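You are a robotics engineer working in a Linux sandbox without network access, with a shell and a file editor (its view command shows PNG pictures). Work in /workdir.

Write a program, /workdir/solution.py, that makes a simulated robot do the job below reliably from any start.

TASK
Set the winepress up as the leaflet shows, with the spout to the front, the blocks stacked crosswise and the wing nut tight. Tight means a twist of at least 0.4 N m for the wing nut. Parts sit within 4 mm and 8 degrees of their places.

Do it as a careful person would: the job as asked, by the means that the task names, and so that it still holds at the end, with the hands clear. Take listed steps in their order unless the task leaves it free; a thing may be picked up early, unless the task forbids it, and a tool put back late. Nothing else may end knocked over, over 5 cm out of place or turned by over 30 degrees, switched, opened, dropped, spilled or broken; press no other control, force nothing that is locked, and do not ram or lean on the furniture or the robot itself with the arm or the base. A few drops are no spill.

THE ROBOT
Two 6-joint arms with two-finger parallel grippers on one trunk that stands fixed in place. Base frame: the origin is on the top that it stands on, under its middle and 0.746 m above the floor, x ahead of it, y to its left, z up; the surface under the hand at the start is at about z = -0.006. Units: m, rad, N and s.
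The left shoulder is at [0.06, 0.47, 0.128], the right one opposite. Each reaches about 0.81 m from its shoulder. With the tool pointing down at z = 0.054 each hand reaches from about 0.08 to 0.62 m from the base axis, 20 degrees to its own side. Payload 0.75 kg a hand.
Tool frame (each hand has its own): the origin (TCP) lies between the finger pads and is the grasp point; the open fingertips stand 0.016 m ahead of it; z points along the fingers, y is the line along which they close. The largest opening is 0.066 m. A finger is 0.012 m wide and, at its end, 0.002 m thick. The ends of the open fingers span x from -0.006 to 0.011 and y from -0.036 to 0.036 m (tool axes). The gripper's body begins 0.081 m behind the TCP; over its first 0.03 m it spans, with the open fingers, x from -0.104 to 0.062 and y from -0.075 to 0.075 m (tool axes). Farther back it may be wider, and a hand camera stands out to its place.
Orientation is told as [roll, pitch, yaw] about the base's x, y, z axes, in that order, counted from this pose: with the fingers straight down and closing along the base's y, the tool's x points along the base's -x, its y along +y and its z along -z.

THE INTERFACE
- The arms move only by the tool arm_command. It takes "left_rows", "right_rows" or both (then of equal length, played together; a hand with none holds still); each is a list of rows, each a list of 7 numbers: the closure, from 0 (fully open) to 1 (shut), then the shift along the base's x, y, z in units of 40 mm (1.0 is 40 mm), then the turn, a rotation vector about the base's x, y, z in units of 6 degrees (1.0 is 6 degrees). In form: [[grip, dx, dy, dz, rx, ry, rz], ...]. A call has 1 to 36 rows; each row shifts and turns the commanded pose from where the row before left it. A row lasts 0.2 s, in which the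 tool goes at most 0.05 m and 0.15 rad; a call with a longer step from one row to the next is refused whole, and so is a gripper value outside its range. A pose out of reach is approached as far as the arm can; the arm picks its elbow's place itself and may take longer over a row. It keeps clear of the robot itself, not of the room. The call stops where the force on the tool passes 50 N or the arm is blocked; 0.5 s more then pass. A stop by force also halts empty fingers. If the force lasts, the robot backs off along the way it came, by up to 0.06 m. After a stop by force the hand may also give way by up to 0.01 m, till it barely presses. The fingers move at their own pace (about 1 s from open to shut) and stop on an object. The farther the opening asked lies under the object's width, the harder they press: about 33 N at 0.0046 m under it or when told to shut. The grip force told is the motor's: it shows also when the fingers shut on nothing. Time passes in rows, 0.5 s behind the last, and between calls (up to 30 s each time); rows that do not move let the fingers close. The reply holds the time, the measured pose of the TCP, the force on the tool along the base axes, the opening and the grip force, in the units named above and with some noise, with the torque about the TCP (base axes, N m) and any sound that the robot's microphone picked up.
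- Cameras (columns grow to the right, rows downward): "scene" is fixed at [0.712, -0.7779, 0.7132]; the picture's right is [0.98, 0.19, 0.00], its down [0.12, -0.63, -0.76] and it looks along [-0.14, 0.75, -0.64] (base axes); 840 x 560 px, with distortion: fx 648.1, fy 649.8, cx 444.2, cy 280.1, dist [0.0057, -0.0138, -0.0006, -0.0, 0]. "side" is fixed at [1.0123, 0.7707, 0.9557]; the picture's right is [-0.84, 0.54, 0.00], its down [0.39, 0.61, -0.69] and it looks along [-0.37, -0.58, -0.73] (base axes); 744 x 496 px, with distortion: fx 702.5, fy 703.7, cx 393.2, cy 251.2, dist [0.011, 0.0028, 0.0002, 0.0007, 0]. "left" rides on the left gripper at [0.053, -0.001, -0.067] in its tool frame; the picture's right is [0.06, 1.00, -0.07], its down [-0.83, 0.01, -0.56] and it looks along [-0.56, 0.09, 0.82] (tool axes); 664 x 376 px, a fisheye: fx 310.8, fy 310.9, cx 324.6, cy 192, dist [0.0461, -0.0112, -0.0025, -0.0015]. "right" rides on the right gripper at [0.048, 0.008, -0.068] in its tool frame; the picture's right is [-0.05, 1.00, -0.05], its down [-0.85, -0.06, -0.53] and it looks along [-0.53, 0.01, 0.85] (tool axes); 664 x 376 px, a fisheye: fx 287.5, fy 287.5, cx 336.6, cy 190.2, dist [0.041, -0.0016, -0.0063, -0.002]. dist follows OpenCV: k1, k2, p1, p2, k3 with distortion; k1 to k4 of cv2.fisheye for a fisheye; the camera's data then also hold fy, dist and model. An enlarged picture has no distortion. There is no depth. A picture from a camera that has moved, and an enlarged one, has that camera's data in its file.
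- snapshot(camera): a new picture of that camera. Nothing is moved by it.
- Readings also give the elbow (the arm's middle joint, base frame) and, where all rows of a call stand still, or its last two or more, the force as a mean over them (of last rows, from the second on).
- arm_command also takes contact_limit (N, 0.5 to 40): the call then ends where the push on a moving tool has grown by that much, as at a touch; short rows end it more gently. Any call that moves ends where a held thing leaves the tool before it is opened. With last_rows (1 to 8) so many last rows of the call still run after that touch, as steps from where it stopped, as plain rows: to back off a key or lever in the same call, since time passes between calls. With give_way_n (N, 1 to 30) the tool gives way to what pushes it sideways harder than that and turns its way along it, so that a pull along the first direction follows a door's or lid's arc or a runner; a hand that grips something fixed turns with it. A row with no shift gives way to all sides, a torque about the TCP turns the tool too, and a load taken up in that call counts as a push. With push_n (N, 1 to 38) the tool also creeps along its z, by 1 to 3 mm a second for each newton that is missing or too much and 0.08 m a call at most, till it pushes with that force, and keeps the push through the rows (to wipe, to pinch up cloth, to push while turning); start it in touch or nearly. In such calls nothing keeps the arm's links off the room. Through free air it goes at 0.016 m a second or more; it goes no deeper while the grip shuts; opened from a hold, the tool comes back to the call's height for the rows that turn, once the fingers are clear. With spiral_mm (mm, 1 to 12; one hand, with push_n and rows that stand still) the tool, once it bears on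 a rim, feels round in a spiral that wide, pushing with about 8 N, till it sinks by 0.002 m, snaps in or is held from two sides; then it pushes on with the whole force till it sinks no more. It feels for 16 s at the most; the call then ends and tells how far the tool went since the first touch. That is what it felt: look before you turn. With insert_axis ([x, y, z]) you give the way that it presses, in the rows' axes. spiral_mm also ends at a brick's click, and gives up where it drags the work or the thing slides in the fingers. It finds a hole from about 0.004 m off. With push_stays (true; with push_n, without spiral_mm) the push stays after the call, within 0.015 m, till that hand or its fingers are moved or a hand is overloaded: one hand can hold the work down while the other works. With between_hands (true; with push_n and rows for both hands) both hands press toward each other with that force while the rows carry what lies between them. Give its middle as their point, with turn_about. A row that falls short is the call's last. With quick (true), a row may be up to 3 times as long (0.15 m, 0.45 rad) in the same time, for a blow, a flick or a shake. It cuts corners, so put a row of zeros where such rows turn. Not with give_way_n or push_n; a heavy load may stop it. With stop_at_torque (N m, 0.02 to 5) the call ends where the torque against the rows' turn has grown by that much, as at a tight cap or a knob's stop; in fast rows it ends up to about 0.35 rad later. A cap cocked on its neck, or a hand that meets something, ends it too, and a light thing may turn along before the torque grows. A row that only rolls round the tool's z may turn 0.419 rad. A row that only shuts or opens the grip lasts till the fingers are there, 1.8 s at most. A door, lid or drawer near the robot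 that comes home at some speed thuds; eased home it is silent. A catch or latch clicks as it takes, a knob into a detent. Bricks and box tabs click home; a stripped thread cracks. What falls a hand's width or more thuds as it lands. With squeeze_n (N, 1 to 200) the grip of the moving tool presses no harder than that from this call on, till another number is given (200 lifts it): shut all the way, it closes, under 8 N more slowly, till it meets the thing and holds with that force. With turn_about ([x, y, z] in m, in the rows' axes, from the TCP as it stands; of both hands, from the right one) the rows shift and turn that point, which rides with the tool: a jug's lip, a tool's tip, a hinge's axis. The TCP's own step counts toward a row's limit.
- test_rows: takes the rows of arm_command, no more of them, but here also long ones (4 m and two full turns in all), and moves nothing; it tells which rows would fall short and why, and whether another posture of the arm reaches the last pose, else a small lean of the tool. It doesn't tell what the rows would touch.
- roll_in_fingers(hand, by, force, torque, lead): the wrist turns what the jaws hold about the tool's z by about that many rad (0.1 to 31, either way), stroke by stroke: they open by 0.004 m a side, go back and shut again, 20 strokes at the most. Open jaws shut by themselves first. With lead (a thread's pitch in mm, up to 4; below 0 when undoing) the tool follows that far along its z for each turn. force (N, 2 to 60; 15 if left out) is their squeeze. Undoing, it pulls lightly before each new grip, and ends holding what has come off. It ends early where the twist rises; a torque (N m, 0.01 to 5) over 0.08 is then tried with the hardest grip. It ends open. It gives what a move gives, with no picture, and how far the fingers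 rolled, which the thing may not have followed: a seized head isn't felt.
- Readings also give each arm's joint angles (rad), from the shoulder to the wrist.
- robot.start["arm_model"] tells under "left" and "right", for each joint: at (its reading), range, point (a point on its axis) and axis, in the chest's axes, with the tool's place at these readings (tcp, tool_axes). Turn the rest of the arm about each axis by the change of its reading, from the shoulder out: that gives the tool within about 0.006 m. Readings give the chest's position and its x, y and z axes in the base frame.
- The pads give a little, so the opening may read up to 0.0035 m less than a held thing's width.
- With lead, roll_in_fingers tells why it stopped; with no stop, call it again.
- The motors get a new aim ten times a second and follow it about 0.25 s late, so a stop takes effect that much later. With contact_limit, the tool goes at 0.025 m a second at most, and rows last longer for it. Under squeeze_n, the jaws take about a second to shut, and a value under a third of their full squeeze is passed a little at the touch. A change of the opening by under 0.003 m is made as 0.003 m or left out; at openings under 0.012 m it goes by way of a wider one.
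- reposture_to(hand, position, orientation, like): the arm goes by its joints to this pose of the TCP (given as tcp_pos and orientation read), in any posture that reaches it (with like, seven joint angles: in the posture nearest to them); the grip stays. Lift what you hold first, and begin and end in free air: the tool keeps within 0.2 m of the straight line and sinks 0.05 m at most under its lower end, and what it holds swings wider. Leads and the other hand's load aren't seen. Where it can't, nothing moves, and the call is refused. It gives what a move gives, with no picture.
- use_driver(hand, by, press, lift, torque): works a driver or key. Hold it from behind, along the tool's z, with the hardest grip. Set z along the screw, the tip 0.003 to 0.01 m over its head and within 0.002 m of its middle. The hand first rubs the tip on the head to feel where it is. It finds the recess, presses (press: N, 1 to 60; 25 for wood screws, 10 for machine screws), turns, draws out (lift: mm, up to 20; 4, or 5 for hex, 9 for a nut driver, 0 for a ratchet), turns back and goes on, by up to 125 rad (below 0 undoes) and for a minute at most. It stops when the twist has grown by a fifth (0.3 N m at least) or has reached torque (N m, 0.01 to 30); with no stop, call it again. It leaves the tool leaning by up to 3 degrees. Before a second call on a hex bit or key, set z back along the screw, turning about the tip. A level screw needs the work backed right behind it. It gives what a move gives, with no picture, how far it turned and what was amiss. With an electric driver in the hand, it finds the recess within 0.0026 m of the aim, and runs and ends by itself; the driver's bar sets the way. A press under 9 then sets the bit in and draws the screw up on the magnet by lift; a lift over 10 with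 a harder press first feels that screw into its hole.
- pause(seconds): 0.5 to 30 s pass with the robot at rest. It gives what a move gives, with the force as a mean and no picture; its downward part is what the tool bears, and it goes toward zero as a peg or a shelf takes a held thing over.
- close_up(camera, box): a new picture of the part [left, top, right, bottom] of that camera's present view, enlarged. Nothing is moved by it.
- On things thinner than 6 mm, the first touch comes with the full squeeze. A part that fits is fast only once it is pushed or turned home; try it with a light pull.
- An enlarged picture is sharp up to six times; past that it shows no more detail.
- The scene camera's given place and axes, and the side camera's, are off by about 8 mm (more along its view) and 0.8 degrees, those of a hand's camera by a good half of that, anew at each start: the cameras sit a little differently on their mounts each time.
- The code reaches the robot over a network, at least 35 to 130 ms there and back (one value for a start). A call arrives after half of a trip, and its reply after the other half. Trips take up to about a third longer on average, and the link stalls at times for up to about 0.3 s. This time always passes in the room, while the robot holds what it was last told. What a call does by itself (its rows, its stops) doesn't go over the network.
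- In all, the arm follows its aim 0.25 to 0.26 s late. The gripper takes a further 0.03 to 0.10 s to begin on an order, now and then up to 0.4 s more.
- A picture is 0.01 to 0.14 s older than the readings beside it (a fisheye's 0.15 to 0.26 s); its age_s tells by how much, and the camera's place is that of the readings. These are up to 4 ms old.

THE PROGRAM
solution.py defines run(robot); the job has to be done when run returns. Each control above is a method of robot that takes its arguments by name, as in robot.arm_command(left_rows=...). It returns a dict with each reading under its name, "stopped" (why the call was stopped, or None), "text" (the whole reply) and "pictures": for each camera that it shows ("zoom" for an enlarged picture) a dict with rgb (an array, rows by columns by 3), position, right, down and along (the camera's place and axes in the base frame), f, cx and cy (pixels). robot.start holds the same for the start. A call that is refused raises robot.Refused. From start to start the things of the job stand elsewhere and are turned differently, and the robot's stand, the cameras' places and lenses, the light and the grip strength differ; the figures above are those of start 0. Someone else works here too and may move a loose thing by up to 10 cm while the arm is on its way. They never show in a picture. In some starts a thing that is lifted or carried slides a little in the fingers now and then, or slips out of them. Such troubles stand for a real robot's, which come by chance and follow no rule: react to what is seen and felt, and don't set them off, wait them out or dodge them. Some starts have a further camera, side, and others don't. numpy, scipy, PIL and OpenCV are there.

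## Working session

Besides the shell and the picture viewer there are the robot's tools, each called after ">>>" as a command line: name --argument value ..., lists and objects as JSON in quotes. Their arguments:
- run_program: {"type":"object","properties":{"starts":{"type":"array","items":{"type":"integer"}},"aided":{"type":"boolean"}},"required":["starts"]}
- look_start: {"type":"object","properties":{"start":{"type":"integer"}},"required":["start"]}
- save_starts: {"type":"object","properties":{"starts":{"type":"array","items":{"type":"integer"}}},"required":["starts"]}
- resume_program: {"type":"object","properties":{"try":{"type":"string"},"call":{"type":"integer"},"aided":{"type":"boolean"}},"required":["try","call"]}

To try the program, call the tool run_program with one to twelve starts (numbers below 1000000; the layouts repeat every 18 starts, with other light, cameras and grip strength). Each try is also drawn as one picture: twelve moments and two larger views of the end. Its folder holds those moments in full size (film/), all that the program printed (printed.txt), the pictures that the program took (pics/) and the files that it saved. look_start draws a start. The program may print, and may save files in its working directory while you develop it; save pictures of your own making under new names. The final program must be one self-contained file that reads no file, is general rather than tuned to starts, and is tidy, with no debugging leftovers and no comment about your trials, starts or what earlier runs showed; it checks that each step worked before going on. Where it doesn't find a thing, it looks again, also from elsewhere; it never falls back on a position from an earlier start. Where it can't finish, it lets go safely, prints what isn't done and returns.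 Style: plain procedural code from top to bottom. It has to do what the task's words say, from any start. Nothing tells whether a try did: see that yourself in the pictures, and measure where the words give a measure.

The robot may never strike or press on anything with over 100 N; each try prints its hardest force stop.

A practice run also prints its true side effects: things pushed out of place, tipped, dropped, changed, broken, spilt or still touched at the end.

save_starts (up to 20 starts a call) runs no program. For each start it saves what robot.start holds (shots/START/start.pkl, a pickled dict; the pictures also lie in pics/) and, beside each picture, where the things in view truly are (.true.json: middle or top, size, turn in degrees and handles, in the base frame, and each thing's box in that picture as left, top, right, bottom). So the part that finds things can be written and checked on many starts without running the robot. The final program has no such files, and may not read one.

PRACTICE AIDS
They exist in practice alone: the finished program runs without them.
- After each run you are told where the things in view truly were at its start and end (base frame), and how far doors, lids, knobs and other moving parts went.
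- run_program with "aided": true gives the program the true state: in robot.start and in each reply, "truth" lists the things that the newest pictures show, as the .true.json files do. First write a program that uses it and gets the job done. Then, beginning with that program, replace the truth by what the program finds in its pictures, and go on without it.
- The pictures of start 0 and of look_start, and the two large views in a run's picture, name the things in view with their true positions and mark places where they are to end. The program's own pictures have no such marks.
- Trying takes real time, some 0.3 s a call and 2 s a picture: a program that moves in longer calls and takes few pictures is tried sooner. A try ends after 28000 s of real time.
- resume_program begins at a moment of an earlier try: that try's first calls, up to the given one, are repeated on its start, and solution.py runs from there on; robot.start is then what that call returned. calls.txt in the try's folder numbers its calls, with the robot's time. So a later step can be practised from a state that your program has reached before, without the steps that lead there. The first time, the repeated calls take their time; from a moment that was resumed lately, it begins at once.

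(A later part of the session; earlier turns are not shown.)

```bash
cd /workdir && cat src/h_nut.py src/z_run.py dev/cheat.py dev/hooks.py dev/tools.py dev/off.py dev/show.py dev/ed.py build.py lg dev/plansim.py
```

```text
# ---------------------------------------------------------------- the stand and the nut

FINGERTIP = np.array([0.0034, 0, 0.016])


def easiest_grip(name, motions):
    """The hand and grip that follow the longest run of these motions of a thing, and the length of that run."""
    level, costs = grips(name)
    tools, tree, found = place(name) @ level, obstacles(name), []
    for hand in HANDS:
        along = strain(joints_for(hand, motions[:, None] @ tools))
        runs = np.isfinite(along).cumprod(0).sum(0) * np.isfinite(strain(joints_for(hand, backed_off(tools))))
        usable = np.flatnonzero(runs > 1)
        if len(usable):
            total = costs[usable] + along[0, usable] + grip_crowding(name, place(name), hand, tools[usable], 0, tree) + 8 * (1 - runs[usable] / len(motions)) ** 2
            found.append((total.min(), hand, level[usable[total.argmin()]], runs[usable[total.argmin()]]))
    if not found:
        raise Trouble(f"the {name} is out of reach")
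    return min(found)[1:]


def draw_stand_near():
    """Slides the stand a little way over the board, to where the arms reach over its spindle."""
    shifts = np.array([(x, y, 0) for x in np.linspace(-0.09, 0.09, 19) for y in np.linspace(-0.09, 0.09, 19) if np.hypot(x, y) < 0.091])
    poses, tree = frame(shifts) @ place("stand"), obstacles("stand")
    far = np.sort([norm((poses[:, :3, 3] - SHOULDER[hand])[:, :2]) for hand in HANDS], 0)
    cost = 2 * np.maximum(far[0] - 0.6, 0) + np.maximum(far[1] - 0.635, 0) + 0.3 * norm(shifts) + 0.015 * (norm(shifts) > 0.001)
    outline = np.vstack([skin("stand")[:300], swept((0.085, 0.05), np.arange(0, 6.3, 0.15))])
    free = np.min([tree.query(apply(frame(shifts * part) @ place("stand"), outline), distance_upper_bound=0.05)[0].min(1) for part in (0.5, 1)], 0)
    feet = apply(poses, swept((0.095, 0), np.array([90, 210, 330]) * DEG))
    cost += 3 * np.maximum(0.035 - free, 0) + ~over_board(feet, 0.012).all(1)
    shift = shifts[cost.argmin()]
    if norm(shift) > 0.001:
        hand, grip, _ = easiest_grip("stand", frame(np.linspace(0, 1, 4)[:, None] * shift))
        stand_by(other(hand), [raised(place("stand") @ grip, height) for height in (0, 0.1)])
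        grasp("stand", hand, grip)
        before = tool(hand)
        glide(hand, frame(shift) @ before, 0.005)
        state["belief"]["stand"] = nudged(place("stand"), difference(tool(hand), before) * [1, 1, 0, 0, 0, 1])
        release(hand, "stand")
        loosen(["stand"], 0.004 * SLID)
        if not sees("stand", hand, other(hand), "scene"):
            raise Trouble("the stand is not where it was drawn to")


def cranking(turn_of_tool, angles, height=0.0):
    """Tool poses that put the shut fingertips on the circle of the nut's wings, at these azimuths."""
    return frame(place("nut")[:3, 3] + swept((0.036 * scale(), 0.0245 * scale() + height), np.array(angles))) @ turn_of_tool @ frame(-FINGERTIP)


def nut_gap():
    return (inverse(place("plate")) @ place("nut"))[2, 3] - 0.023 * scale()


def follow_nut(turned, *cameras):
    """Finds the nut's wings after it was turned clockwise by about so much. Gives how far it did turn."""
    before = heading(place("nut"))
    state["belief"]["nut"] = nudged(place("nut"), np.array([0, 0, -0.002 * turned / (2 * np.pi), 0, 0, -turned]))
    loosen(["nut"], [0.0002, 0.0002, 0.0003, 0.005, 0.005, 0.25])
    loosen(state["stack"], [0.0007, 0.0007, 0, 0.004, 0.004, 0.01])
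    if max(look(camera, middle_of("nut"), 0.09).get("nut", 0) for camera in cameras) < GOOD_MATCH:
        raise Trouble("the nut does not show on the spindle")
    return turned + wrapped(before - turned - heading(place("nut")))


def screw_down():
    """Spins the nut down to the plate by leading a wing round with the fingertips."""
    centre, circle = place("nut")[:3, 3], np.arange(0, 6.3, 0.5)
    choices = [(hand, pointing(bearing(hand, centre), tilt * DEG)) for hand in HANDS for tilt in (25, 33, 41, 48, 55)]
    hand, turn_of_tool = min(choices, key=lambda c: strain(joints_for(c[0], cranking(c[1], circle))).max() + 2 * c[1][2, 2])
    stand_by(other(hand), cranking(turn_of_tool, circle))
    open_to(hand, 0)
    angle = heading(place("nut")) + 80 * DEG
    travel(hand, cranking(turn_of_tool, [angle], 0.03)[0])
    settle(hand, cranking(turn_of_tool, [angle])[0], 0.002)
    for _ in range(60):
        behind = (angle - heading(place("nut"))) % np.pi
        stroke = np.clip((nut_gap() - 0.001) / 0.002 * np.pi, 15 * DEG, 2 * np.pi)
        sweep = stroke + max(behind - 25 * DEG, 0)
        angles = np.linspace(angle, angle - sweep, int(sweep / (10 * DEG)) + 2)[1:]
        drive(hand, joints_for(hand, cranking(turn_of_tool, angles)))
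        angle = angles[-1]
        turned = follow_nut(sweep - behind + 17 * DEG, other(hand), "scene")
        if turned < 0.3 * stroke or place("stand")[2, 2] < np.cos(0.6 * DEG):
            break
    drive(hand, joints_for(hand, cranking(turn_of_tool, angle + np.array([10, 20, 30, 40]) * DEG)))
    glide(hand, backed_off(tool(hand)))
    loosen(state["stack"], [0.001, 0.001, 0.001, 0.02, 0.02, 0.02])
    sees("nut", hand, other(hand), "scene")


def twist_on(hand, onward):
    """The clockwise torque that the hand gives beyond the joints' friction, while they turn this way."""
    backward, forward = torque_bounds(hand, read_joints(hand))
    return (motor_torques(hand) - np.where(onward > 0, forward, backward)) @ onward


def tighten():
    """Twists the nut by its hub until the whole press begins to turn along."""
    for _ in range(4):
        pivot = frame(place("nut")[:3, 3])
        motions = pivot @ about(Z, -6 * DEG * np.arange(12)) @ inverse(pivot)
        hand, grip, run = easiest_grip("nut", motions)
        stand_by(other(hand), motions[:run] @ place("nut") @ grip)
        grasp("nut", hand, grip)
        path, before = joints_for(hand, motions[:run] @ tool(hand)), heading(place("stand"))
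        for last, joints in zip(path, path[1:]):
            drive(hand, np.linspace(last, joints, 3)[1:])
            twist_on(hand, (joints - last) / (6 * DEG))
            follow_nut(3 * DEG, "scene")
            loosen(state["stack"][:-1], [0, 0, 0, 0, 0, 0.04])
            look(other(hand))
            if wrapped(before - heading(place("stand"))) > 5 * DEG:
                break
        release(hand, "nut")
        sees("nut", hand, other(hand), "scene")
        if wrapped(before - heading(place("stand"))) > 4 * DEG:
            return


# ---------------------------------------------------------------- the job

def overview(hand, across):
    return frame((0.39, np.sign(SHOULDER[hand][1]) * across, 0.27)) @ pointing(0, -3 * DEG)


def run(robot):
    begin(robot)
    survey()
    draw_stand_near()
    for step in SEAT:
        fill(step)
    screw_down()
    tighten()
def survey():
    T={}; seen=list(TRUTH[0])
    for hand in HANDS: fit(prepared(state['lenses'][hand],hand),fingers(hand))
    T,s=true_poses(seen)
    for k in ('board','leaflet','stand'): assume(k,T[k][0],[.006]*3+[.001,.001,.02])
    b=[t for t in seen if t['name']=='winepress work board'][0]['size']; state['belief']['size'][1:3]=b[0]/.81,b[1]/.308
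    views=[]
    for hand in HANDS:
        for across in (.17,.4):
            travel(hand,overview(hand,across)); views.append((picture(hand),state['reply'])); seen+=[t for t in TRUTH[0] if not any(norm(np.subtract(t['centre'],u['centre']))<.004 for u in seen)]
    v=picture('scene'); seen+=[t for t in TRUTH[0] if not any(norm(np.subtract(t['centre'],u['centre']))<.004 for u in seen)]
    T,s=true_poses(seen); state['belief']['size'][0]=s
    for k in THINGS[2:]:
        p,t=T[k]; assume(k,p,[.003]*3+[.15 if t else .01]*2+[.03])
        if not t and abs(p[2,3]-T['board'][0][2,3])<.004: rest_on(k,'board',0)
    learn(v)
    for hand in HANDS: look(hand)
    for y in (-.3,0,.3): look('scene',np.array([.5,y,.02]),.2)
import pickle,time,traceback,os
LOGF=open('log.txt','w'); COUNT=[0]; CALLS=[0]; TRUTH=[None]; T0=time.time()
np.set_printoptions(precision=1,suppress=True,linewidth=220)
def log(*a): print(f"c{CALLS[0]} t{state['reply']['time']:.0f}",*a,file=LOGF,flush=True)
def mm(d): return np.r_[d[:3]*1e3,d[3:]/DEG]
def dump(name,**more):
    s={k:v for k,v in state.items() if k not in('robot','lenses','reply','views')}; s['reply']={k:v for k,v in state['reply'].items() if k not in('pictures','truth')}
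    pickle.dump(dict(state=s,truth=TRUTH[0],**more),open(name+'.pkl','wb'))
class Spy:
    def __init__(s,r): s.r=r; s.start=r.start; TRUTH[0]=r.start.get('truth')
    def __getattr__(s,n):
        def call(**kw):
            r=getattr(s.r,n)(**kw); CALLS[0]+=1
            if n in('snapshot','close_up'): TRUTH[0]=r.get('truth')
            for k in r:
                if 'sound' in k or 'heard' in k: log('SOUND',r[k])
            if r['stopped']: log('STOPPED',r['stopped'])
            return r
        return call
def wrap(name,after=None,before=None):
    f=globals()[name]
    def g(*a,**k):
        if before: before(*a,**k)
        r=f(*a,**k)
        if after: after(r,*a,**k)
        return r
    globals()[name]=g
def _pic(v,*a,**k):
    if v: n=f"p{CALLS[0]:04d}"; cv2.imwrite(n+'.png',v['rgb'][...,::-1]); dump(n,view={k:x for k,x in v.items() if k not in('rgb','colours','across','down','directions')})
wrap('picture',_pic)
def versus(name):
    if not TRUTH[0] or not any(t['name']=='winepress stand' for t in TRUTH[0]): return ''
    T=true_poses(TRUTH[0],S0[0])[0]; c=[k for k in T if kind(k)==kind(name)]
    if not c: return ''
    rel=inverse(place('stand'))@place(name); back=inverse(T['stand'][0]); mid=np.array([v[1] for v in TRUE.values() if v[0]==kind(name)][0])*S0[0]/1e3
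    k=min(c,key=lambda k:norm(apply(back@T[k][0],mid)-apply(rel,mid))); t=back@T[k][0]
    return f"| {name} true {apply(t,mid)*1e3-t[:3,:3]@mid*1e3} y{heading(t)/DEG:.0f} t{T[k][1]} err {(apply(rel,mid)-apply(t,mid))*1e3} y{wrapped(heading(rel)-heading(t),np.pi)/DEG:.0f} t{np.arccos(min(rel[2,2],1))/DEG:.0f}"
FOCUS=['stand']; S0=[1]
wrap('learn',lambda m,v:log('  look',v['camera'],' '.join(f"{k.replace('finger','f').replace(' ','')[:6]}:{x*100:.0f}" for k,x in m.items()),versus(FOCUS[0]) if len(known(['stand',FOCUS[0]]))==2 else ''))
wrap('glide',lambda r,h,p,*a:log('  glide',h,mm(difference(tool(h),p))))
wrap('travel',lambda r,h,p:log('  travel',h,mm(difference(tool(h),p))))
wrap('open_to',lambda r,h,o:o==0 and log('  shut',h,reading(h,'finger_gap')))
def _pick(n,h,g): FOCUS[0]=n; log('PICK',n,h,'at',place(n)[:3,3]*1e3,'grip',apply(g,PAD)*1e3,'tilt %.0f'%(np.arccos(-g[2,2])/DEG),'wall %.0f'%(time.time()-T0))
wrap('pick',before=_pick)
for _n in ('put_on','put_down','let_go','line_up'): wrap(_n,before=lambda *a,_n=_n:log(' '+_n))
wrap('sinks',lambda r,h,g,z:log(' sinks',r,'%.1f'%(z*1e3)))
wrap('sits',lambda r,n,g:log('SITS',r,n,mm(difference(place(n),on_stand(g))),versus(n)))
wrap('fill',before=lambda s:(log('STEP',s),dump('step_'+s,call=CALLS[0])))
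_run=run
def run(robot):
    pickle.dump({k:v for k,v in robot.start.items()},open('start.pkl','wb'))
    if robot.start.get('truth') and any(t['name']=='winepress stand' for t in robot.start['truth']): S0[0]=true_poses(robot.start['truth'])[1]
    try: _run(Spy(robot))
    except Exception as e: log('FAILED',traceback.format_exc()); print('FAILED',repr(e))
    log('END wall %.0f'%(time.time()-T0)); dump('end',call=CALLS[0])
def tyaw(n): return [(t['centre'][2],t['yaw'],t['tilt']) for t in TRUTH[0] or [] if t['name']==n]
wrap('follow_nut',lambda r,t,*c:log(' nut turned %.0f of %.0f gap %.2f yaw %.0f standtilt %.2f'%(r/DEG,t/DEG,nut_gap()*1e3,heading(place('nut'))/DEG,np.arccos(min(1,place('stand')[2,2]))/DEG),tyaw('wing nut'),tyaw('winepress stand')))
wrap('twist_on',lambda r,h,o:log(' twist %.2f'%r,np.round(motor_torques(h),2).tolist(),np.round(o,2).tolist(),reading(h,'torque').tolist(),reading(h,'finger_gap')))
for _n in ('screw_down','tighten'): wrap(_n,before=lambda *a,_n=_n:(log('STEP',_n),dump('step_'+_n,call=CALLS[0])))
DRV=open('drives.pkl','wb')
def _drv(r,h,path): pickle.dump(dict(c=CALLS[0],h=h,path=np.array(path),q=read_joints(h),aim=state['aim'][h],tau=motor_torques(h),senses=state['shortfall'][0],held=held(h),w=weight(h),trim=state['trim'][h],by=[f.name for f in traceback.extract_stack()]),DRV); DRV.flush()
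wrap('drive',_drv)
TRUE={'winepress stand':('stand',[0,19.1,107.25]),'juice pan':('pan',[0,-13,14]),'pulp basket':('basket',[0,0,37.5]),'half moon board':('moon',[24.5,0,15]),'press block':('block',[0,0,10]),'pressure plate':('plate',[0,0,11.5]),'wing nut':('nut',[0,0,17]),'winepress work board':('board',[0,0,-5.75]),'winepress leaflet':('leaflet',[0,0,132.5])}
def true_poses(things,s=None):
    out={}; cnt={}
    if s is None: s=[t for t in things if t['name']=='winepress stand'][0]['size'][2]/.2145
    for t in things:
        if t['name'] in TRUE:
            k,mid=TRUE[t['name']]; cnt[k]=cnt.get(k,0)+1; n=f'{k} {cnt[k]}' if k in('moon','block') else k
            out[n]=(frame(t['centre'])@about(Z,t['yaw']*DEG)@frame(-np.array(mid)/1e3*(1 if k in('board','leaflet') else s)),t['tilt'])
    return out,s
def overlay(view,names=None,k=1):
    im=cv2.resize(view['rgb'][...,::-1].copy(),None,fx=k,fy=k,interpolation=cv2.INTER_CUBIC)
    P,_,w,o=visible_edges(view,names or known()+fingers('left')+fingers('right'))
    for p,a in zip((project(view,P)+.5)*k-.5,w): cv2.circle(im,(int(p[0]*16),int(p[1]*16)),10,(0,255,0) if a==1 else (255,200,0),-1,cv2.LINE_AA,4)
    return im
def sheet(ims,cols,path='/workdir/tmp/a.png',w=520):
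    ims=[cv2.resize(i,(w,int(i.shape[0]*w/i.shape[1])),interpolation=cv2.INTER_AREA) for i in ims]; rows=[]
    for i in range(0,len(ims),cols):
        h=max(a.shape[0] for a in ims[i:i+cols]); r=np.zeros((h,w*cols,3),np.uint8)
        for j,a in enumerate(ims[i:i+cols]): r[:a.shape[0],j*w:j*w+w]=a
        rows.append(r)
    cv2.imwrite(path,np.vstack(rows))
import os,sys,json,pickle,glob,time,types
os.system('python3 /workdir/build.py')
exec(compile(open('/workdir/dev/sol.py').read(),'/workdir/dev/sol.py','exec')); exec(compile(open('/workdir/dev/tools.py').read(),'/workdir/dev/tools.py','exec'))
np.set_printoptions(precision=2,suppress=True,linewidth=220)
def start_of(n):
    st=pickle.load(open(f'/workdir/shots/{n}/start.pkl','rb')); T=[]
    for f in glob.glob(f'/workdir/shots/{n}/pics/*.true.json'):
        for t in json.load(open(f))['things']:
            if not any(t['centre']==u['centre'] for u in T): T.append(t)
    begin(types.SimpleNamespace(start=st)); return (st,*true_poses(T))
def fmt(m): return ' '.join(f"{k.replace(' ','')}:{v:.2f}" for k,v in m.items())
def restore(run,name):
    d=glob.glob(f'/workdir/runs/{run}')[0]; name=f'p{name:04d}' if isinstance(name,int) else name
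    st=pickle.load(open(d+'/start.pkl','rb')); begin(types.SimpleNamespace(start=st)); D=pickle.load(open(f'{d}/{name}.pkl','rb')); state.update(D['state']); state['truth']=D['truth']
    if 'view' in D: return prepared(dict(D['view'],rgb=cv2.imread(f'{d}/{name}.png')[...,::-1].copy()),D['view']['camera'])
def drives(run):
    f=open(f'/workdir/runs/{run}/drives.pkl','rb'); L=[]
    while True:
        try: L.append(pickle.load(f))
        except EOFError: return L
exec(open('/workdir/dev/off.py').read())
# show.py [raw] [cols=N] run call call ... run call ...
ims=[]; raw=0; cols=2; w=700
for a in sys.argv[1:]:
    if a in('raw','both'): raw=1+(a=='both')
    elif '=' in a: exec(a)
    elif '_' in a: r=a
    else:
        v=restore(r,int(a)); k=max(1,w/v['rgb'].shape[1])
        if raw: ims.append(v['rgb'][...,::-1])
        if raw!=1: print(r,a,v['camera'],fmt(learn(v))); ims.append(overlay(v,k=k))
sheet(ims,cols,w=w)
import re,glob
def _find(pred):
    hits=[p for p in sorted(glob.glob('/workdir/src/*.py')) if pred(open(p).read())]
    assert len(hits)==1,hits
    return hits[0],open(hits[0]).read()
def sub(a,b):
    try: p,s=_find(lambda s:a in s)
    except AssertionError as e: raise SystemExit(f'NOT UNIQUE {e}: {a}')
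    assert s.count(a)==1,a
    open(p,'w').write(s.replace(a,b))
def redef(name,new):
    pat=re.compile(r'^def %s\(.*?\n\n\n|^def %s\(.*\Z'%(name,name),re.S|re.M)
    p,s=_find(lambda s:pat.search(s)); open(p,'w').write(pat.sub(lambda m:new.strip('\n')+'\n\n\n' if new else '',s,1))
import sys,glob
code=''.join(open(f).read() for f in sorted(glob.glob('/workdir/src/*.py')))
open('/workdir/dev/sol.py','w').write(code)
if len(sys.argv)>1:
    open('/workdir/solution.py','w').write(code+''.join('\n'+(open(a).read() if a.endswith('.py') else a+'\n') for a in sys.argv[1:] if a!='final'))
#!/bin/bash
# lg RUN FROM TO [grep]
awk -v a=$2 -v b=$3 '/^c[0-9]/{n=substr($1,2)+0} n>=a&&n<=b' /workdir/runs/$1/log.txt | sed -E 's/ t[0-9]+ +/ /; s/f[-+](left|righ):[0-9]+ ?//g; s/ +/ /g; s/\[ /[/g; s/\. /.0 /g; s/block/b/g; s/moon/m/g' | grep -E "${4:-.}" | cut -c1-200
exec(open('dev/off.py').read())
def sim(n,shift=(0,0),yaw=0,verbose=True):
    st,T,s=start_of(n); state['belief']['size'][0]=s
    for k,(p,t) in T.items(): assume(k,p,[.001]*6)
    state['belief']['stand']=nudged(place('stand'),np.array([*shift,0,0,0,yaw]))
    out=[]; t0=time.time()
    for step in ('pan','basket','moon','lower','upper','plate','nut'):
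        slots=places(step); what='block' if step in('lower','upper') else step
        for it in range(8):
            if not slots: break
            names=[k for k in PARTS if kind(k)==what and k not in state['stack']]; goals=sum(slots,[])
            P=[(*plan(k,goals,0),k) for k in names]
            if min(p[0] for p in P)>3.5: P=[(*plan(k,goals,3),k) for k in names]
            c,h,g,to,goal,k=min(P,key=lambda p:p[0])
            if h is None: out.append(f'{step}:FAIL'); goal=goals[0]
            else: out.append(f"{step[:2]}{'' if goal is not None else '~'}{h[0].upper()}{c:.1f}/{np.degrees(np.arccos(-g[2,2])*-np.sign(g[2,0])):.0f}")
            if goal is None: state['belief'][k]=to
            else: state['belief'][k]=place('stand')@goal; state['stack'].append(k); slots=[sl for sl in slots if not any(x is goal for x in sl)]
    print(n,'r %.2f %.2f'%tuple(norm((place('stand')[:3,3]-SHOULDER[h])[:2]) for h in HANDS),*out,'%.0fs'%(time.time()-t0),flush=True)
if __name__=='__main__':
    for n in sys.argv[1:]: sim(int(n))
```

```bash
cd /workdir && cat > tmp/d1.py <<'E'
exec(open('dev/off.py').read())
for run in sys.argv[1:]:
    L=drives(run)
    for d in L:
        miss=(d['path'][-1]-d['q']); h=d['h']
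        e=difference(*links(h,np.array([d['path'][-1],d['q']]))[2])
        sur=(d['aim']-d['q'])*STIFFNESS-d['tau']
        if np.abs(sur).max()>2.5 or norm(e[:3])>.008:
            print(run,d['c'],h[0],d['by'][-4:-2],len(d['path']),d['held'],'err',e[:3]*1e3,'sur',sur,'tau',d['tau'],'q',d['q'])
E
python3 tmp/d1.py 013_start18 013_start8 | cut -c1-260
```

```text
013_start18 1 l ['g', 'travel'] 23 None err [-0.1  1.1  4.2] sur [ 1.25 -2.16  3.5  -1.44 -1.97  0.02] tau [ 0.18  1.73 -1.6  -0.06  0.36 -0.02] q [-0.73  0.39  0.9  -0.02  1.91 -0.73]
013_start18 3 l ['g', 'travel'] 9 None err [ 1.6  1.  -4.1] sur [ 0.66  0.64  2.71  0.43 -1.29  0.23] tau [ 0.12 -2.79  1.41 -0.03 -0.35  0.05] q [-0.2  -0.04  1.46 -0.01  1.76 -0.21]
013_start18 7 r ['g', 'travel'] 9 None err [-0.3 -0.  -5.1] sur [ 1.2  -0.33  6.17 -1.   -2.    0.17] tau [-0.12 -2.66  1.4  -0.05 -0.41 -0.04] q [ 0.2  -0.03  1.45  0.02  1.77  0.2 ]
013_start18 17 r ['g', 'travel'] 18 None err [ 1.59  3.8  10.27] sur [-0.19 -0.8  -7.64  1.3   0.74 -0.72] tau [ 0.07  1.98 -1.81  0.07 -0.42  0.05] q [ 0.97  0.64  1.3  -0.95  0.82  1.47]
013_start18 20 r ['g', 'glide'] 4 None err [ 1.79 -0.11  0.45] sur [-0.72 -0.29 -2.92  0.77 -0.12 -0.55] tau [-0.17  2.17 -1.71  0.05 -0.39  0.04] q [ 0.93  0.72  1.22 -0.95  0.77  1.46]
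013_start18 21 r ['g', 'glide'] 2 None err [ 0.35 -0.38 -1.6 ] sur [-0.21  0.13 -3.2   0.23  0.99 -0.06] tau [-0.01  2.42 -1.51 -0.07 -0.39 -0.05] q [ 0.92  0.77  1.2  -0.97  0.73  1.49]
013_start18 23 r ['g', 'glide'] 1 None err [-0.36 -0.56 -1.3 ] sur [ 0.5   0.4   2.8  -0.77  0.01  0.1 ] tau [-0.24  1.9   0.46  0.08  0.27  0.05] q [ 0.92  0.78  1.19 -0.96  0.74  1.47]
013_start18 25 r ['g', 'glide'] 17 None err [-6.55  5.71  0.47] sur [ 1.41  1.57  0.62 -0.11  0.62  0.23] tau [ 2.17 -5.33  0.89  0.03  0.3  -0.  ] q [ 1.03  0.64  1.46 -1.07  0.78  1.71]
013_start18 28 r ['g', 'glide'] 6 None err [ 0.06 -2.04 -0.85] sur [-0.51 -0.49  2.7   0.5  -0.56 -0.13] tau [ 0.23 -3.71  1.4   0.09  0.39  0.02] q [ 1.1   0.5   1.51 -1.    0.88  1.64]
013_start18 32 l ['g', 'travel'] 2 None err [-1.67  0.76 -0.48] sur [-0.21 -0.74  3.36  0.07 -0.88 -0.28] tau [-0.34 -2.6   1.6   0.05 -0.19 -0.  ] q [-0.88 -0.1   1.56 -0.    1.15  0.01]
013_start18 36 r ['g', 'travel'] 33 None err [ 1.42 -0.26 -3.83] sur [-0.54 -1.61  8.94  0.59 -5.85 -1.52] tau [-0.23  1.74  1.52  0.12 -0.39 -0.02] q [ 0.15  0.4   1.7   0.74  1.49 -2.21]
013_start18 44 r ['g', 'travel'] 28 pan err [-3.47 -2.08  3.11] sur [-0.44 -3.13 10.53  2.34 -1.93 -0.74] tau [-0.08 -4.47  0.71  0.25 -0.59 -0.08] q [ 0.68  0.33  1.24  0.72  1.14 -1.1 ]
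013_start18 49 r ['g', 'glide'] 1 pan err [ 0.45 -0.34  0.72] sur [-0.17 -0.04 -4.25 -0.81  0.7   0.48] tau [-0.13  1.35 -1.17  0.29  0.07 -0.  ] q [ 0.67  0.31  1.33  0.78  1.09 -1.17]
013_start18 58 r ['g', 'glide'] 4 pan err [ 0.81 -0.64 -1.26] sur [-0.01 -0.39  3.14  0.45 -1.4  -0.51] tau [-0.06  1.23  1.01  0.28 -0.59 -0.04] q [ 0.67  0.32  1.37  0.78  1.05 -1.19]
013_start18 64 r ['g', 'glide'] 10 pan err [ 1.02  1.   -1.12] sur [ 0.18  1.43 -5.65 -1.05  1.91  0.68] tau [ 0.02  1.08  1.18  0.26 -0.52  0.01] q [ 0.67  0.41  1.6   0.95  0.82 -1.48]
013_start18 73 r ['g', 'glide'] 6 None err [-1.79 -2.12 -2.11] sur [-1.1   0.19  2.67  0.61  0.84 -0.26] tau [-0.17 -3.57  1.26 -0.04  0.37  0.01] q [ 0.61  0.37  1.64  0.96  0.86 -1.53]
013_start18 78 r ['g', 'travel'] 12 None err [-2.07 -2.34 -5.3 ] sur [-0.45 -1.47  8.34  0.48 -2.21  0.28] tau [ 0.14 -2.3   1.6  -0.09  0.39  0.02] q [ 0.81 -0.28  1.73  0.04  1.11  0.02]
013_start18 87 l ['g', 'glide'] 5 basket err [-1.77 -0.1  -0.14] sur [-0.24  0.74  2.9  -0.41  0.15  0.04] tau [-0.09 -7.04 -4.43 -0.17  0.21  0.05] q [-0.47  0.36  1.52 -0.25  1.38  1.98]
013_start18 90 l ['g', 'travel'] 37 basket err [1.86 0.31 2.32] sur [ 0.49 -2.14  9.02 -0.02 -5.2  -0.22] tau [-0.2  -0.81 -0.09  0.48 -0.27  0.06] q [-0.96  0.54  1.25  0.21  1.24 -0.79]
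013_start18 104 l ['g', 'travel'] 8 None err [ -0.16   1.65 -22.22] sur [-4.53 -0.77 18.81  4.16 -4.5  -0.95] tau [ 0.23 -2.16  1.58 -0.07 -0.41 -0.05] q [-0.85 -0.34  1.75 -0.06  1.11  0.04]
013_start18 106 r ['g', 'travel'] 12 None err [ 1.02  1.4  14.05] sur [-0.91 -2.03 -1.75  1.48 -1.06 -1.06] tau [-0.26  1.99 -1.71  0.06  0.42  0.05] q [ 1.02  0.51  1.38 -0.32  0.52  0.53]
013_start18 110 r ['g', 'glide'] 2 None err [0.41 0.33 0.39] sur [-0.88 -0.28 -2.89  0.93  0.83 -0.34] tau [ 0.08  2.13 -1.8  -0.1  -0.4  -0.08] q [ 1.01  0.67  1.27 -0.34  0.44  0.54]
013_start18 112 r ['g', 'glide'] 5 basket err [-2.6   1.76 17.29] sur [ 0.29  0.05  1.64  0.44 -0.41 -0.2 ] tau [ -0.09 -12.23  -4.98   0.2   -0.2    0.23] q [ 1.    0.67  1.23 -0.3   0.5   0.49]
013_start8 1 l ['g', 'travel'] 4 None err [1.1 0.1 2.2] sur [ 0.26  0.41 -4.24  0.36  0.66  0.04] tau [ 0.16  1.88 -1.41 -0.15  0.37  0.05] q [-0.72  0.37  0.92 -0.04  1.89 -0.73]
013_start8 3 l ['g', 'travel'] 9 None err [-3.2  0.7 -3.9] sur [-1.53 -0.78  6.58  1.21 -1.22 -0.25] tau [ 0.3  -2.84  1.62  0.06  0.06  0.02] q [-0.19 -0.02  1.45 -0.03  1.76 -0.2 ]
013_start8 7 r ['g', 'travel'] 9 None err [ 3.3 -4.2 -9.2] sur [-2.13  0.4   7.62 -0.62 -3.61 -0.28] tau [-0.32 -2.5   1.57 -0.04 -0.3  -0.04] q [ 0.21 -0.04  1.44  0.02  1.78  0.21]
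013_start8 15 r ['g', 'travel'] 9 None err [-0.3   1.89  3.45] sur [ 1.69  0.7  -3.58 -0.66  0.57  0.06] tau [ 0.18 -2.32  1.63  0.1  -0.36  0.01] q [ 0.77 -0.29  1.76  0.1   1.12  0.02]
013_start8 17 l ['g', 'travel'] 16 None err [ 1.49 -3.93 12.13] sur [-1.61 -1.94 -4.84  1.06 -0.97 -0.26] tau [-0.13  2.36 -1.84 -0.11 -0.31 -0.08] q [-0.68  0.58  1.4  -0.99  0.69  1.38]
013_start8 21 l ['g', 'glide'] 3 None err [ 1.91 -1.01 -3.15] sur [-0.18  1.37 -6.19  0.16  1.1   0.2 ] tau [ 0.07  2.42 -1.31 -0.16 -0.35 -0.12] q [-0.74  0.71  1.31 -1.02  0.6   1.4 ]
013_start8 23 l ['g', 'glide'] 1 None err [-0.37  2.28 -3.06] sur [ 0.08  0.    3.02  0.76  0.02 -0.15] tau [ 0.38 -4.31  0.93 -0.12  0.09 -0.1 ] q [-0.73  0.72  1.28 -1.03  0.61  1.41]
013_start8 34 l ['g', 'travel'] 12 None err [-3.82  1.69 -5.85] sur [-0.27 -2.23 12.47 -0.78 -3.41 -0.53] tau [-0.33 -2.68  1.53  0.09  0.32  0.04] q [-0.9  -0.26  1.7   0.03  1.12 -0.02]
013_start8 36 r ['g', 'travel'] 16 None err [1.85 2.37 1.8 ] sur [-0.44 -0.54 -3.7   1.21 -1.02  0.44] tau [-0.01  1.81 -1.89  0.15  0.34  0.04] q [ 0.92  0.71  1.18 -0.76  1.31  1.76]
013_start8 39 r ['g', 'glide'] 4 None err [ 1.73 -0.33  2.38] sur [-0.97 -0.79 -3.19  0.18  0.67 -0.11] tau [-0.23  2.23  1.77 -0.14 -0.35 -0.04] q [ 0.88  0.76  1.2  -0.77  1.21  1.81]
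013_start8 40 r ['g', 'glide'] 2 None err [ 0.85  0.32 -1.83] sur [-0.56  0.43 -2.91  0.35  0.18 -0.3 ] tau [-0.44  1.98  1.52 -0.16 -0.32 -0.01] q [ 0.86  0.79  1.21 -0.79  1.18  1.84]
013_start8 43 r ['g', 'glide'] 5 pan err [-1.98 -1.99 -1.33] sur [-0.3  -1.47  7.12 -0.36 -1.63  0.09] tau [-0.11 -4.48 -2.58 -0.11  0.46 -0.07] q [ 0.86  0.77  1.16 -0.76  1.23  1.78]
013_start8 46 r ['g', 'travel'] 50 pan err [-4.47 -3.4  -1.46] sur [-0.15 -7.81 29.69 -0.67 -7.89 -2.34] tau [-0.18  1.42  1.13  0.11 -0.42 -0.11] q [ 0.65  0.49  0.94  0.86  1.61 -1.25]
013_start8 50 r ['g', 'glide'] 3 pan err [-0.44  2.23 -1.44] sur [ 0.38  0.67 -4.97 -0.03  0.54  0.06] tau [-0.24  1.27 -2.2   0.13 -0.43 -0.12] q [ 0.64  0.53  0.93  0.86  1.57 -1.32]
013_start8 56 r ['g', 'glide'] 5 pan err [-0.35 -0.61 -4.21] sur [-0.03 -0.62  5.34  0.29 -0.77 -0.35] tau [ 0.31 -4.17  0.76  0.37 -0.45 -0.07] q [ 0.65  0.54  0.98  0.85  1.53 -1.36]
013_start8 59 r ['g', 'glide'] 9 pan err [1.19 0.79 1.4 ] sur [ 0.28  1.46 -7.42 -0.28  1.67  0.35] tau [ 0.03  1.14  1.8   0.45 -0.33 -0.04] q [ 0.65  0.53  1.14  0.87  1.41 -1.48]
013_start8 62 r ['g', 'glide'] 8 pan err [0.83 1.09 3.51] sur [ 0.19  0.62 -5.15 -0.4   0.68  0.47] tau [ 0.63  1.42  1.55  0.4  -0.29 -0.05] q [ 0.65  0.57  1.23  0.89  1.34 -1.55]
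013_start8 79 r ['g', 'travel'] 12 None err [-3.16 -5.28 -3.82] sur [-2.29 -3.72 14.52  1.84 -4.36 -0.19] tau [ 0.33 -2.28  1.67 -0.12 -0.16 -0.01] q [ 0.87 -0.22  1.67  0.07  1.15  0.02]
013_start8 81 l ['g', 'travel'] 11 None err [ 3.98 -1.21  3.52] sur [-0.59  0.53 -3.8   0.96 -0.49 -0.39] tau [ 0.27  1.5   1.56 -0.11 -0.36 -0.11] q [-0.29 -0.14  2.26 -0.94  0.61  1.41]
013_start8 84 l ['g', 'glide'] 4 None err [ 0.65 -1.72  0.31] sur [-1.34  0.52 -2.54  1.11 -0.11 -0.34] tau [-0.17  1.8  -1.94 -0.13 -0.34 -0.11] q [-0.34 -0.02  2.25 -1.09  0.5   1.56]
013_start8 94 l ['g', 'glide'] 2 basket err [-0.72  1.6  -1.34] sur [ 0.64 -1.02  2.84 -0.44  0.39  0.01] tau [ 0.12 -6.77 -0.49  0.04 -1.04 -0.17] q [-0.9   0.32  1.1   0.3   0.95 -0.42]
013_start8 121 l ['g', 'travel'] 8 None err [-0.56  2.75 -8.2 ] sur [ 0.17 -0.31  7.36  0.51 -1.37 -0.04] tau [ 0.39 -2.65  1.65 -0.1   0.35 -0.  ] q [-0.9  -0.28  1.72  0.01  1.1  -0.03]
013_start8 133 r ['g', 'travel'] 52 moon 1 err [-0.42  0.51  5.99] sur [-0.2  -4.06 13.21 -0.97 -5.9   1.72] tau [-0.2  -4.21  0.97 -0.19 -0.44 -0.03] q [ 1.11  0.65  0.98 -0.6   1.1   1.1 ]
013_start8 145 r ['g', 'glide'] 4 moon 1 err [-0.21 -0.88 -0.4 ] sur [ 0.46 -0.51  2.63 -0.76 -0.58  0.41] tau [ 0.3   1.86  1.63 -0.16 -0.41 -0.05] q [ 1.09  0.59  1.19 -0.66  0.92  1.23]
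013_start8 154 r ['g', 'glide'] 6 None err [ 0.1  -2.87 -2.66] sur [-0.25 -1.14  4.07  0.23 -0.58  0.03] tau [ 0.11 -3.4  -2.04  0.14  0.38  0.07] q [ 1.14  0.49  1.21 -0.64  1.01  1.21]
013_start8 162 r ['g', 'glide'] 4 None err [ 1.71 -0.5   2.6 ] sur [-0.94  0.22 -3.97  0.58  0.59 -0.32] tau [-0.21  2.03  1.41 -0.17 -0.38  0.01] q [ 0.52  0.83  1.12 -0.89  1.28  1.86]
013_start8 165 r ['g', 'glide'] 5 moon 2 err [-2.45 -0.55 -2.  ] sur [-0.23 -0.93  5.11  0.1  -0.71 -0.04] tau [-0.   -4.29 -2.48  0.04  0.35  0.02] q [ 0.5   0.84  1.08 -0.88  1.29  1.83]
013_start8 168 r ['g', 'travel'] 61 moon 2 err [ 0.98  1.2  -2.57] sur [-0.06 -0.38  6.28  2.08 -3.82 -2.17] tau [-0.2   1.55  1.54  0.17 -0.36 -0.01] q [-0.09  0.46  1.8   1.05  1.24 -2.1 ]
013_start8 171 r ['g', 'glide'] 2 moon 2 err [2.02 0.61 1.77] sur [ 0.66 -0.69  2.6   0.52 -1.23 -0.25] tau [ 0.21  1.51 -1.07  0.19 -0.3   0.03] q [-0.09  0.5   1.8   1.07  1.2  -2.16]
013_start8 181 r ['g', 'travel'] 39 None err [-3.28  0.21 -0.42] sur [ 2.21 -4.12 14.88 -0.54 -5.37  1.98] tau [-0.01  1.74  1.58  0.11 -0.31  0.03] q [ 0.58  0.64  1.18 -0.44  1.73  2.21]
013_start8 184 r ['g', 'glide'] 4 None err [ 2.74  0.27 -2.49] sur [-0.02  1.32 -3.59 -0.52  0.1  -0.09] tau [-0.4  -3.59  1.35 -0.13 -0.36  0.05] q [ 0.56  0.6   1.37 -0.45  1.56  2.3 ]
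013_start8 187 r ['g', 'glide'] 1 None err [0.1  0.7  0.88] sur [ 0.03  0.94 -3.33  0.06  1.56  0.13] tau [-0.21  1.26  1.63 -0.15 -0.35  0.03] q [ 0.54  0.64  1.41 -0.46  1.48  2.32]
013_start8 191 r ['g', 'travel'] 32 moon 2 err [-1.8   0.68  7.09] sur [ 2.52 -2.16  4.79 -2.52 -1.34  1.01] tau [ 0.34  1.45 -2.15 -0.17 -0.09 -0.04] q [ 0.96  0.47  1.23 -0.4   1.01  0.95]
013_start8 196 r ['g', 'glide'] 1 moon 2 err [-0.53 -0.39 -1.68] sur [ 0.12 -0.8   3.12  0.07 -0.96  0.06] tau [ 0.51  1.75  0.75 -0.16 -0.35 -0.06] q [ 0.99  0.49  1.24 -0.45  0.98  1.01]
013_start8 197 r ['g', 'glide'] 1 moon 2 err [-0.34 -0.98 -1.47] sur [ 0.11 -1.26  3.46 -0.04 -1.06 -0.14] tau [ 0.32 -2.65  0.73  0.09 -0.03  0.08] q [ 0.99  0.5   1.24 -0.45  0.98  1.01]
013_start8 198 r ['g', 'glide'] 1 moon 2 err [ 0.86 -0.48  1.63] sur [ 0.41  0.54 -3.05 -0.06  1.85  0.03] tau [-0.02 -3.82  1.25  0.01 -0.45  0.04] q [ 0.99  0.49  1.26 -0.44  0.96  1.01]
013_start8 216 r ['g', 'glide'] 6 None err [-1.48 -0.88  1.54] sur [ 0.74 -1.13  5.11 -0.25 -1.47 -0.01] tau [ 0.27 -3.42 -2.29  0.13  0.35  0.04] q [ 1.03  0.41  1.27 -0.45  1.04  1.02]
013_start8 221 r ['g', 'travel'] 8 None err [-1.9  -1.1  -1.68] sur [ 1.98 -0.64  4.39 -1.47 -1.08  0.24] tau [-0.34 -2.32  1.61  0.1  -0.08  0.03] q [ 0.85 -0.24  1.71  0.1   1.12  0.02]
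013_start8 223 l ['g', 'travel'] 13 None err [ 3.19 -0.79  9.05] sur [ 1.69 -1.48 -2.54 -0.9  -0.72  0.26] tau [ 0.18  1.97 -2.04  0.1  -0.35  0.01] q [-0.79  0.45  1.5   0.52  1.09 -1.46]
013_start8 232 l ['g', 'travel'] 44 block 2 err [-2.63 -0.46  3.09] sur [-1.93 -3.23  8.69  1.62 -4.46 -0.37] tau [ 0.27  2.1  -1.78 -0.09  0.34  0.  ] q [-0.84  0.47  1.14 -0.23  1.11  0.53]
013_start8 236 l ['g', 'glide'] 2 block 2 err [-2.74  0.63 -4.6 ] sur [-0.66 -1.02  4.7   0.14 -1.11  0.08] tau [ 0.26  1.85  1.45 -0.02 -0.42 -0.03] q [-0.83  0.48  1.19 -0.23  1.03  0.55]
013_start8 250 l ['g', 'glide'] 6 None err [-2.05  2.78  5.99] sur [-0.02 -2.91  5.52  0.09 -0.96 -0.12] tau [ 0.29 -3.77 -2.19  0.1   0.36 -0.03] q [-0.81  0.43  1.12 -0.24  1.18  0.55]
013_start8 265 l ['g', 'travel'] 40 block 4 err [-1.76  1.95  7.92] sur [-1.15 -2.53  5.41  0.96 -2.69  0.27] tau [-0.27 -4.09  1.43 -0.13 -0.35 -0.04] q [-0.66  0.42  1.44 -0.84  0.71  1.16]
013_start8 282 l ['g', 'glide'] 6 None err [-1.95  1.91  1.45] sur [ 0.01 -1.27  5.04 -0.29 -0.28  0.17] tau [ 0.54 -4.18  0.81 -0.04 -0.22 -0.02] q [-0.63  0.28  1.55 -0.82  0.73  1.17]
013_start8 296 l ['g', 'travel'] 22 block 3 err [-4.04  0.27  0.21] sur [-0.46 -4.32  9.02 -1.46 -2.99 -0.37] tau [ 0.79  2.89 -1.89 -0.11  0.26 -0.03] q [-1.19  0.6   1.06  0.95  1.32 -1.72]
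013_start8 300 l ['g', 'glide'] 3 block 3 err [-0.69  1.63 -5.21] sur [ 0.68 -0.11  4.55  0.29 -0.45 -0.29] tau [-0.31 -4.28  1.21  0.16 -0.35  0.03] q [-1.19  0.54  1.21  0.96  1.21 -1.79]
013_start8 317 l ['g', 'travel'] 13 None err [  0.41  -2.37 -10.18] sur [-2.86  0.05 11.97  1.71 -5.48 -0.16] tau [ 0.27 -2.25  1.51 -0.08 -0.39 -0.02] q [-0.89 -0.5   1.91  0.01  1.1  -0.04]
013_start8 319 r ['g', 'travel'] 9 None err [ 2.59 -1.53 10.13] sur [-0.54 -1.75 -0.36 -0.13 -0.94  0.19] tau [ 0.21  1.76 -1.86 -0.14  0.36  0.02] q [ 1.24  0.51  1.14 -0.81  1.23  1.22]
013_start8 326 r ['g', 'glide'] 5 block 3 err [-1.31 -1.38 -2.34] sur [-0.1  -0.97  4.31  0.09 -0.59 -0.12] tau [-0.05 -3.88 -2.27  0.13  0.31  0.06] q [ 1.18  0.58  1.08 -0.82  1.18  1.24]
013_start8 328 r ['g', 'travel'] 3 block 3 err [ 0.27 -0.42 -0.93] sur [-0.11 -0.41  2.59 -0.36 -0.97  0.12] tau [-0.38 -3.9   1.18  0.13 -0.39  0.12] q [ 1.15  0.48  1.24 -0.77  0.97  1.29]
013_start8 333 r ['g', 'glide'] 1 block 3 err [-0.18 -1.41 -0.71] sur [ 0.96  1.21 -4.66 -0.06  1.6   0.08] tau [-0.17  0.87  1.54 -0.1  -0.38 -0.03] q [ 1.14  0.47  1.33 -0.82  0.9   1.38]
013_start8 344 r ['g', 'glide'] 6 None err [ 0.72 -1.64 -1.66] sur [-0.27 -0.48  2.72 -0.13 -0.64 -0.28] tau [ 0.2  -3.49 -2.32  0.17  0.37  0.09] q [ 1.2   0.37  1.34 -0.79  1.    1.35]
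013_start8 349 r ['g', 'travel'] 10 None err [-0.68 -2.61 -8.45] sur [ 0.48 -1.33 10.46 -1.01 -2.8  -0.42] tau [-0.28 -2.1   1.77  0.12  0.36 -0.01] q [ 0.86 -0.24  1.69  0.09  1.13  0.04]
013_start8 351 l ['g', 'travel'] 24 None err [2.73 0.56 8.89] sur [ 0.77 -3.57  5.8   1.77 -4.26 -0.69] tau [ 0.    1.98 -1.96  0.14 -0.37  0.12] q [-0.77  0.41  1.59  0.41  0.74  2.32]
013_start8 355 l ['g', 'glide'] 3 None err [-2.02 -0.23 -2.66] sur [-0.84 -0.58 -3.51 -0.08  0.78  0.11] tau [0.33 2.81 0.63 0.01 0.28 0.  ] q [-0.73  0.54  1.59  0.5   0.57  2.24]
013_start8 357 l ['g', 'glide'] 1 None err [0.69 0.07 0.3 ] sur [-0.05  0.06  2.68  0.01 -0.99  0.26] tau [-0.11  1.99  0.15 -0.07  0.34 -0.06] q [-0.74  0.54  1.58  0.49  0.59  2.24]
```

```bash
cd /workdir && tail -25 runs/013_start18/calls.txt | cut -c1-250; ./lg 013_start18 95 200 | tail -30
```

```text
90 144.3 s arm_command
91 144.4 s snapshot
92 144.7 s close_up
93 146.3 s arm_command
94 147.7 s arm_command
95 149.1 s arm_command
96 150.4 s arm_command
97 152.0 s arm_command
98 153.4 s arm_command
99 155.6 s arm_command
100 158.0 s arm_command
101 158.1 s snapshot
102 158.4 s close_up
103 161.3 s arm_command
104 164.5 s arm_command
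105 164.5 s snapshot
106 169.0 s arm_command
107 169.1 s snapshot
108 171.1 s arm_command
109 172.9 s arm_command
110 174.5 s arm_command
111 175.9 s arm_command
112 178.1 s arm_command
113 178.1 s snapshot
114 182.1 s arm_command
 File "solution.py", line 1495, in run
 try: _run(Spy(robot))
 ~~~~^^^^^^^^^^^^
 File "solution.py", line 1398, in run
 fill(step)
 ~~~~^^^^^^
 File "solution.py", line 1466, in g
 r=f(*a,**k)
 File "solution.py", line 1258, in fill
 put_on(hand, inverse(place("stand")) @ pose)
 ~~~~~~^^^^^^^^^^^^^^^^^^^^^^^^^^^^^^^^^^^^^^
 File "solution.py", line 1466, in g
 r=f(*a,**k)
 File "solution.py", line 1218, in put_on
 travel(hand, lifted(hand, holding(hand, on_stand(goal @ beside, hover)), 0.018))
 ~~~~~~^^^^^^^^^^^^^^^^^^^^^^^^^^^^^^^^^^^^^^^^^^^^^^^^^^^^^^^^^^^^^^^^^^^^^^^^^^
 File "solution.py", line 1466, in g
 r=f(*a,**k)
 File "solution.py", line 920, in travel
 drive(hand, route(hand, best[1], 0.018 if held(hand) else 0.028))
 ~~~~~^^^^^^^^^^^^^^^^^^^^^^^^^^^^^^^^^^^^^^^^^^^^^^^^^^^^^^^^^^^^
 File "solution.py", line 1466, in g
 r=f(*a,**k)
 File "solution.py", line 763, in drive
 send(hand, [difference(b, a) for a, b in zip(poses, poses[1:])])
 ~~~~^^^^^^^^^^^^^^^^^^^^^^^^^^^^^^^^^^^^^^^^^^^^^^^^^^^^^^^^^^^^
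 File "solution.py", line 710, in send
 raise Trouble(f"the {hand} arm stopped: {state['reply']['stopped']}")
<run_path>.Trouble: the right arm stopped: stopped in row 9 (right hand): the arm was bed; the commanded pose is now the measured one
c114 END wall 298
```

```bash
cd /workdir && ls runs/013_start18 | grep -v '^p0' && cat > dev/resume.py <<'E'
# resume.py RUN DUMP [extra.py ...]: builds solution.py that goes on from a dumped state
import sys,pickle,zlib,base64,os,numpy as np
run,name=sys.argv[1:3]
D=pickle.load(open(f'/workdir/runs/{run}/{name}.pkl','rb')); st=pickle.load(open(f'/workdir/runs/{run}/start.pkl','rb'))
lenses={c:{k:(np.zeros(v.shape,np.uint8) if k=='rgb' else v) for k,v in p.items()} for c,p in st['pictures'].items()}
call=D.get('call') or int(name[1:]); st=dict(st,pictures=lenses)
blob=base64.b85encode(zlib.compress(pickle.dumps((D['state'],st,call,D['truth']))))
open('/workdir/tmp/resume_tail.py','w').write(f'''
import zlib,base64
_S,_ST,_C,_T=pickle.loads(zlib.decompress(base64.b85decode({blob!r})))
_begin=begin
def begin(robot):
    now=robot.start; robot.start=_ST; _begin(robot); state.update(_S); state['reply']=now; CALLS[0]=_C; TRUTH[0]=_T; S0[0]=scale(); pickle.dump(_ST,open('start.pkl','wb'))
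def survey(): pass
''')
os.system('python3 /workdir/build.py dev/tools.py dev/hooks.py tmp/resume_tail.py '+' '.join(sys.argv[3:])); print('resume at call',call)
E
python3 - <<'E'
p='/workdir/dev/hooks.py'; s=open(p).read()
s=s.replace("""            if r['stopped']: log""","""            if n=='arm_command': pickle.dump((CALLS[0],kw,{k:v for k,v in r.items() if k not in('pictures','truth','text')},{h:held(h) for h in HANDS}),ROWS); ROWS.flush()
            if r['stopped']: log""").replace("class Spy:","ROWS=open('rows.pkl','wb')\nclass Spy:")
open(p,'w').write(s)
E
ls runs/013_start18/p00{8,9}*.pkl; cat > dev/e7.py <<'E'
def _run(robot):
    begin(robot); h='left'; np.set_printoptions(precision=3)
    def go(q,n=None):
        a=read_joints(h); drive(h,np.linspace(a,q,n or int(np.abs(q-a).max()/.05)+2)[1:])
    def say(t): q=read_joints(h); print(t,q,'tau',motor_torques(h),'aim-q*K',(state['aim'][h]-q)*STIFFNESS,'r %.3f'%norm((place('basket')[:3,3]-SHOULDER[h])[:2]))
    glide(h,raised(tool(h),.15))
    for r in np.arange(.42,.75,.03):
        q=posture(h,frame(SHOULDER[h]*[1,1,0]+[r,0,.24])@pointing(0,50*DEG))
        if not np.isfinite(q).all(): break
        go(q); say('at  '); q=read_joints(h)
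        go(q+[0,.05,.05,0,.05,0],4); say('down')
        go(q-[0,.03,.03,0,.03,0],6); say('up  ')
E
python3 dev/resume.py 013_start18 p0088 dev/e7.py
```

```text
calls.txt
drives.pkl
end.pkl
film
film.png
log.txt
pics
printed.txt
solution.py
start.pkl
step_basket.pkl
step_pan.pkl
runs/013_start18/p0081.pkl
runs/013_start18/p0088.pkl
runs/013_start18/p0091.pkl
runs/013_start18/p0092.pkl
resume at call 88
```

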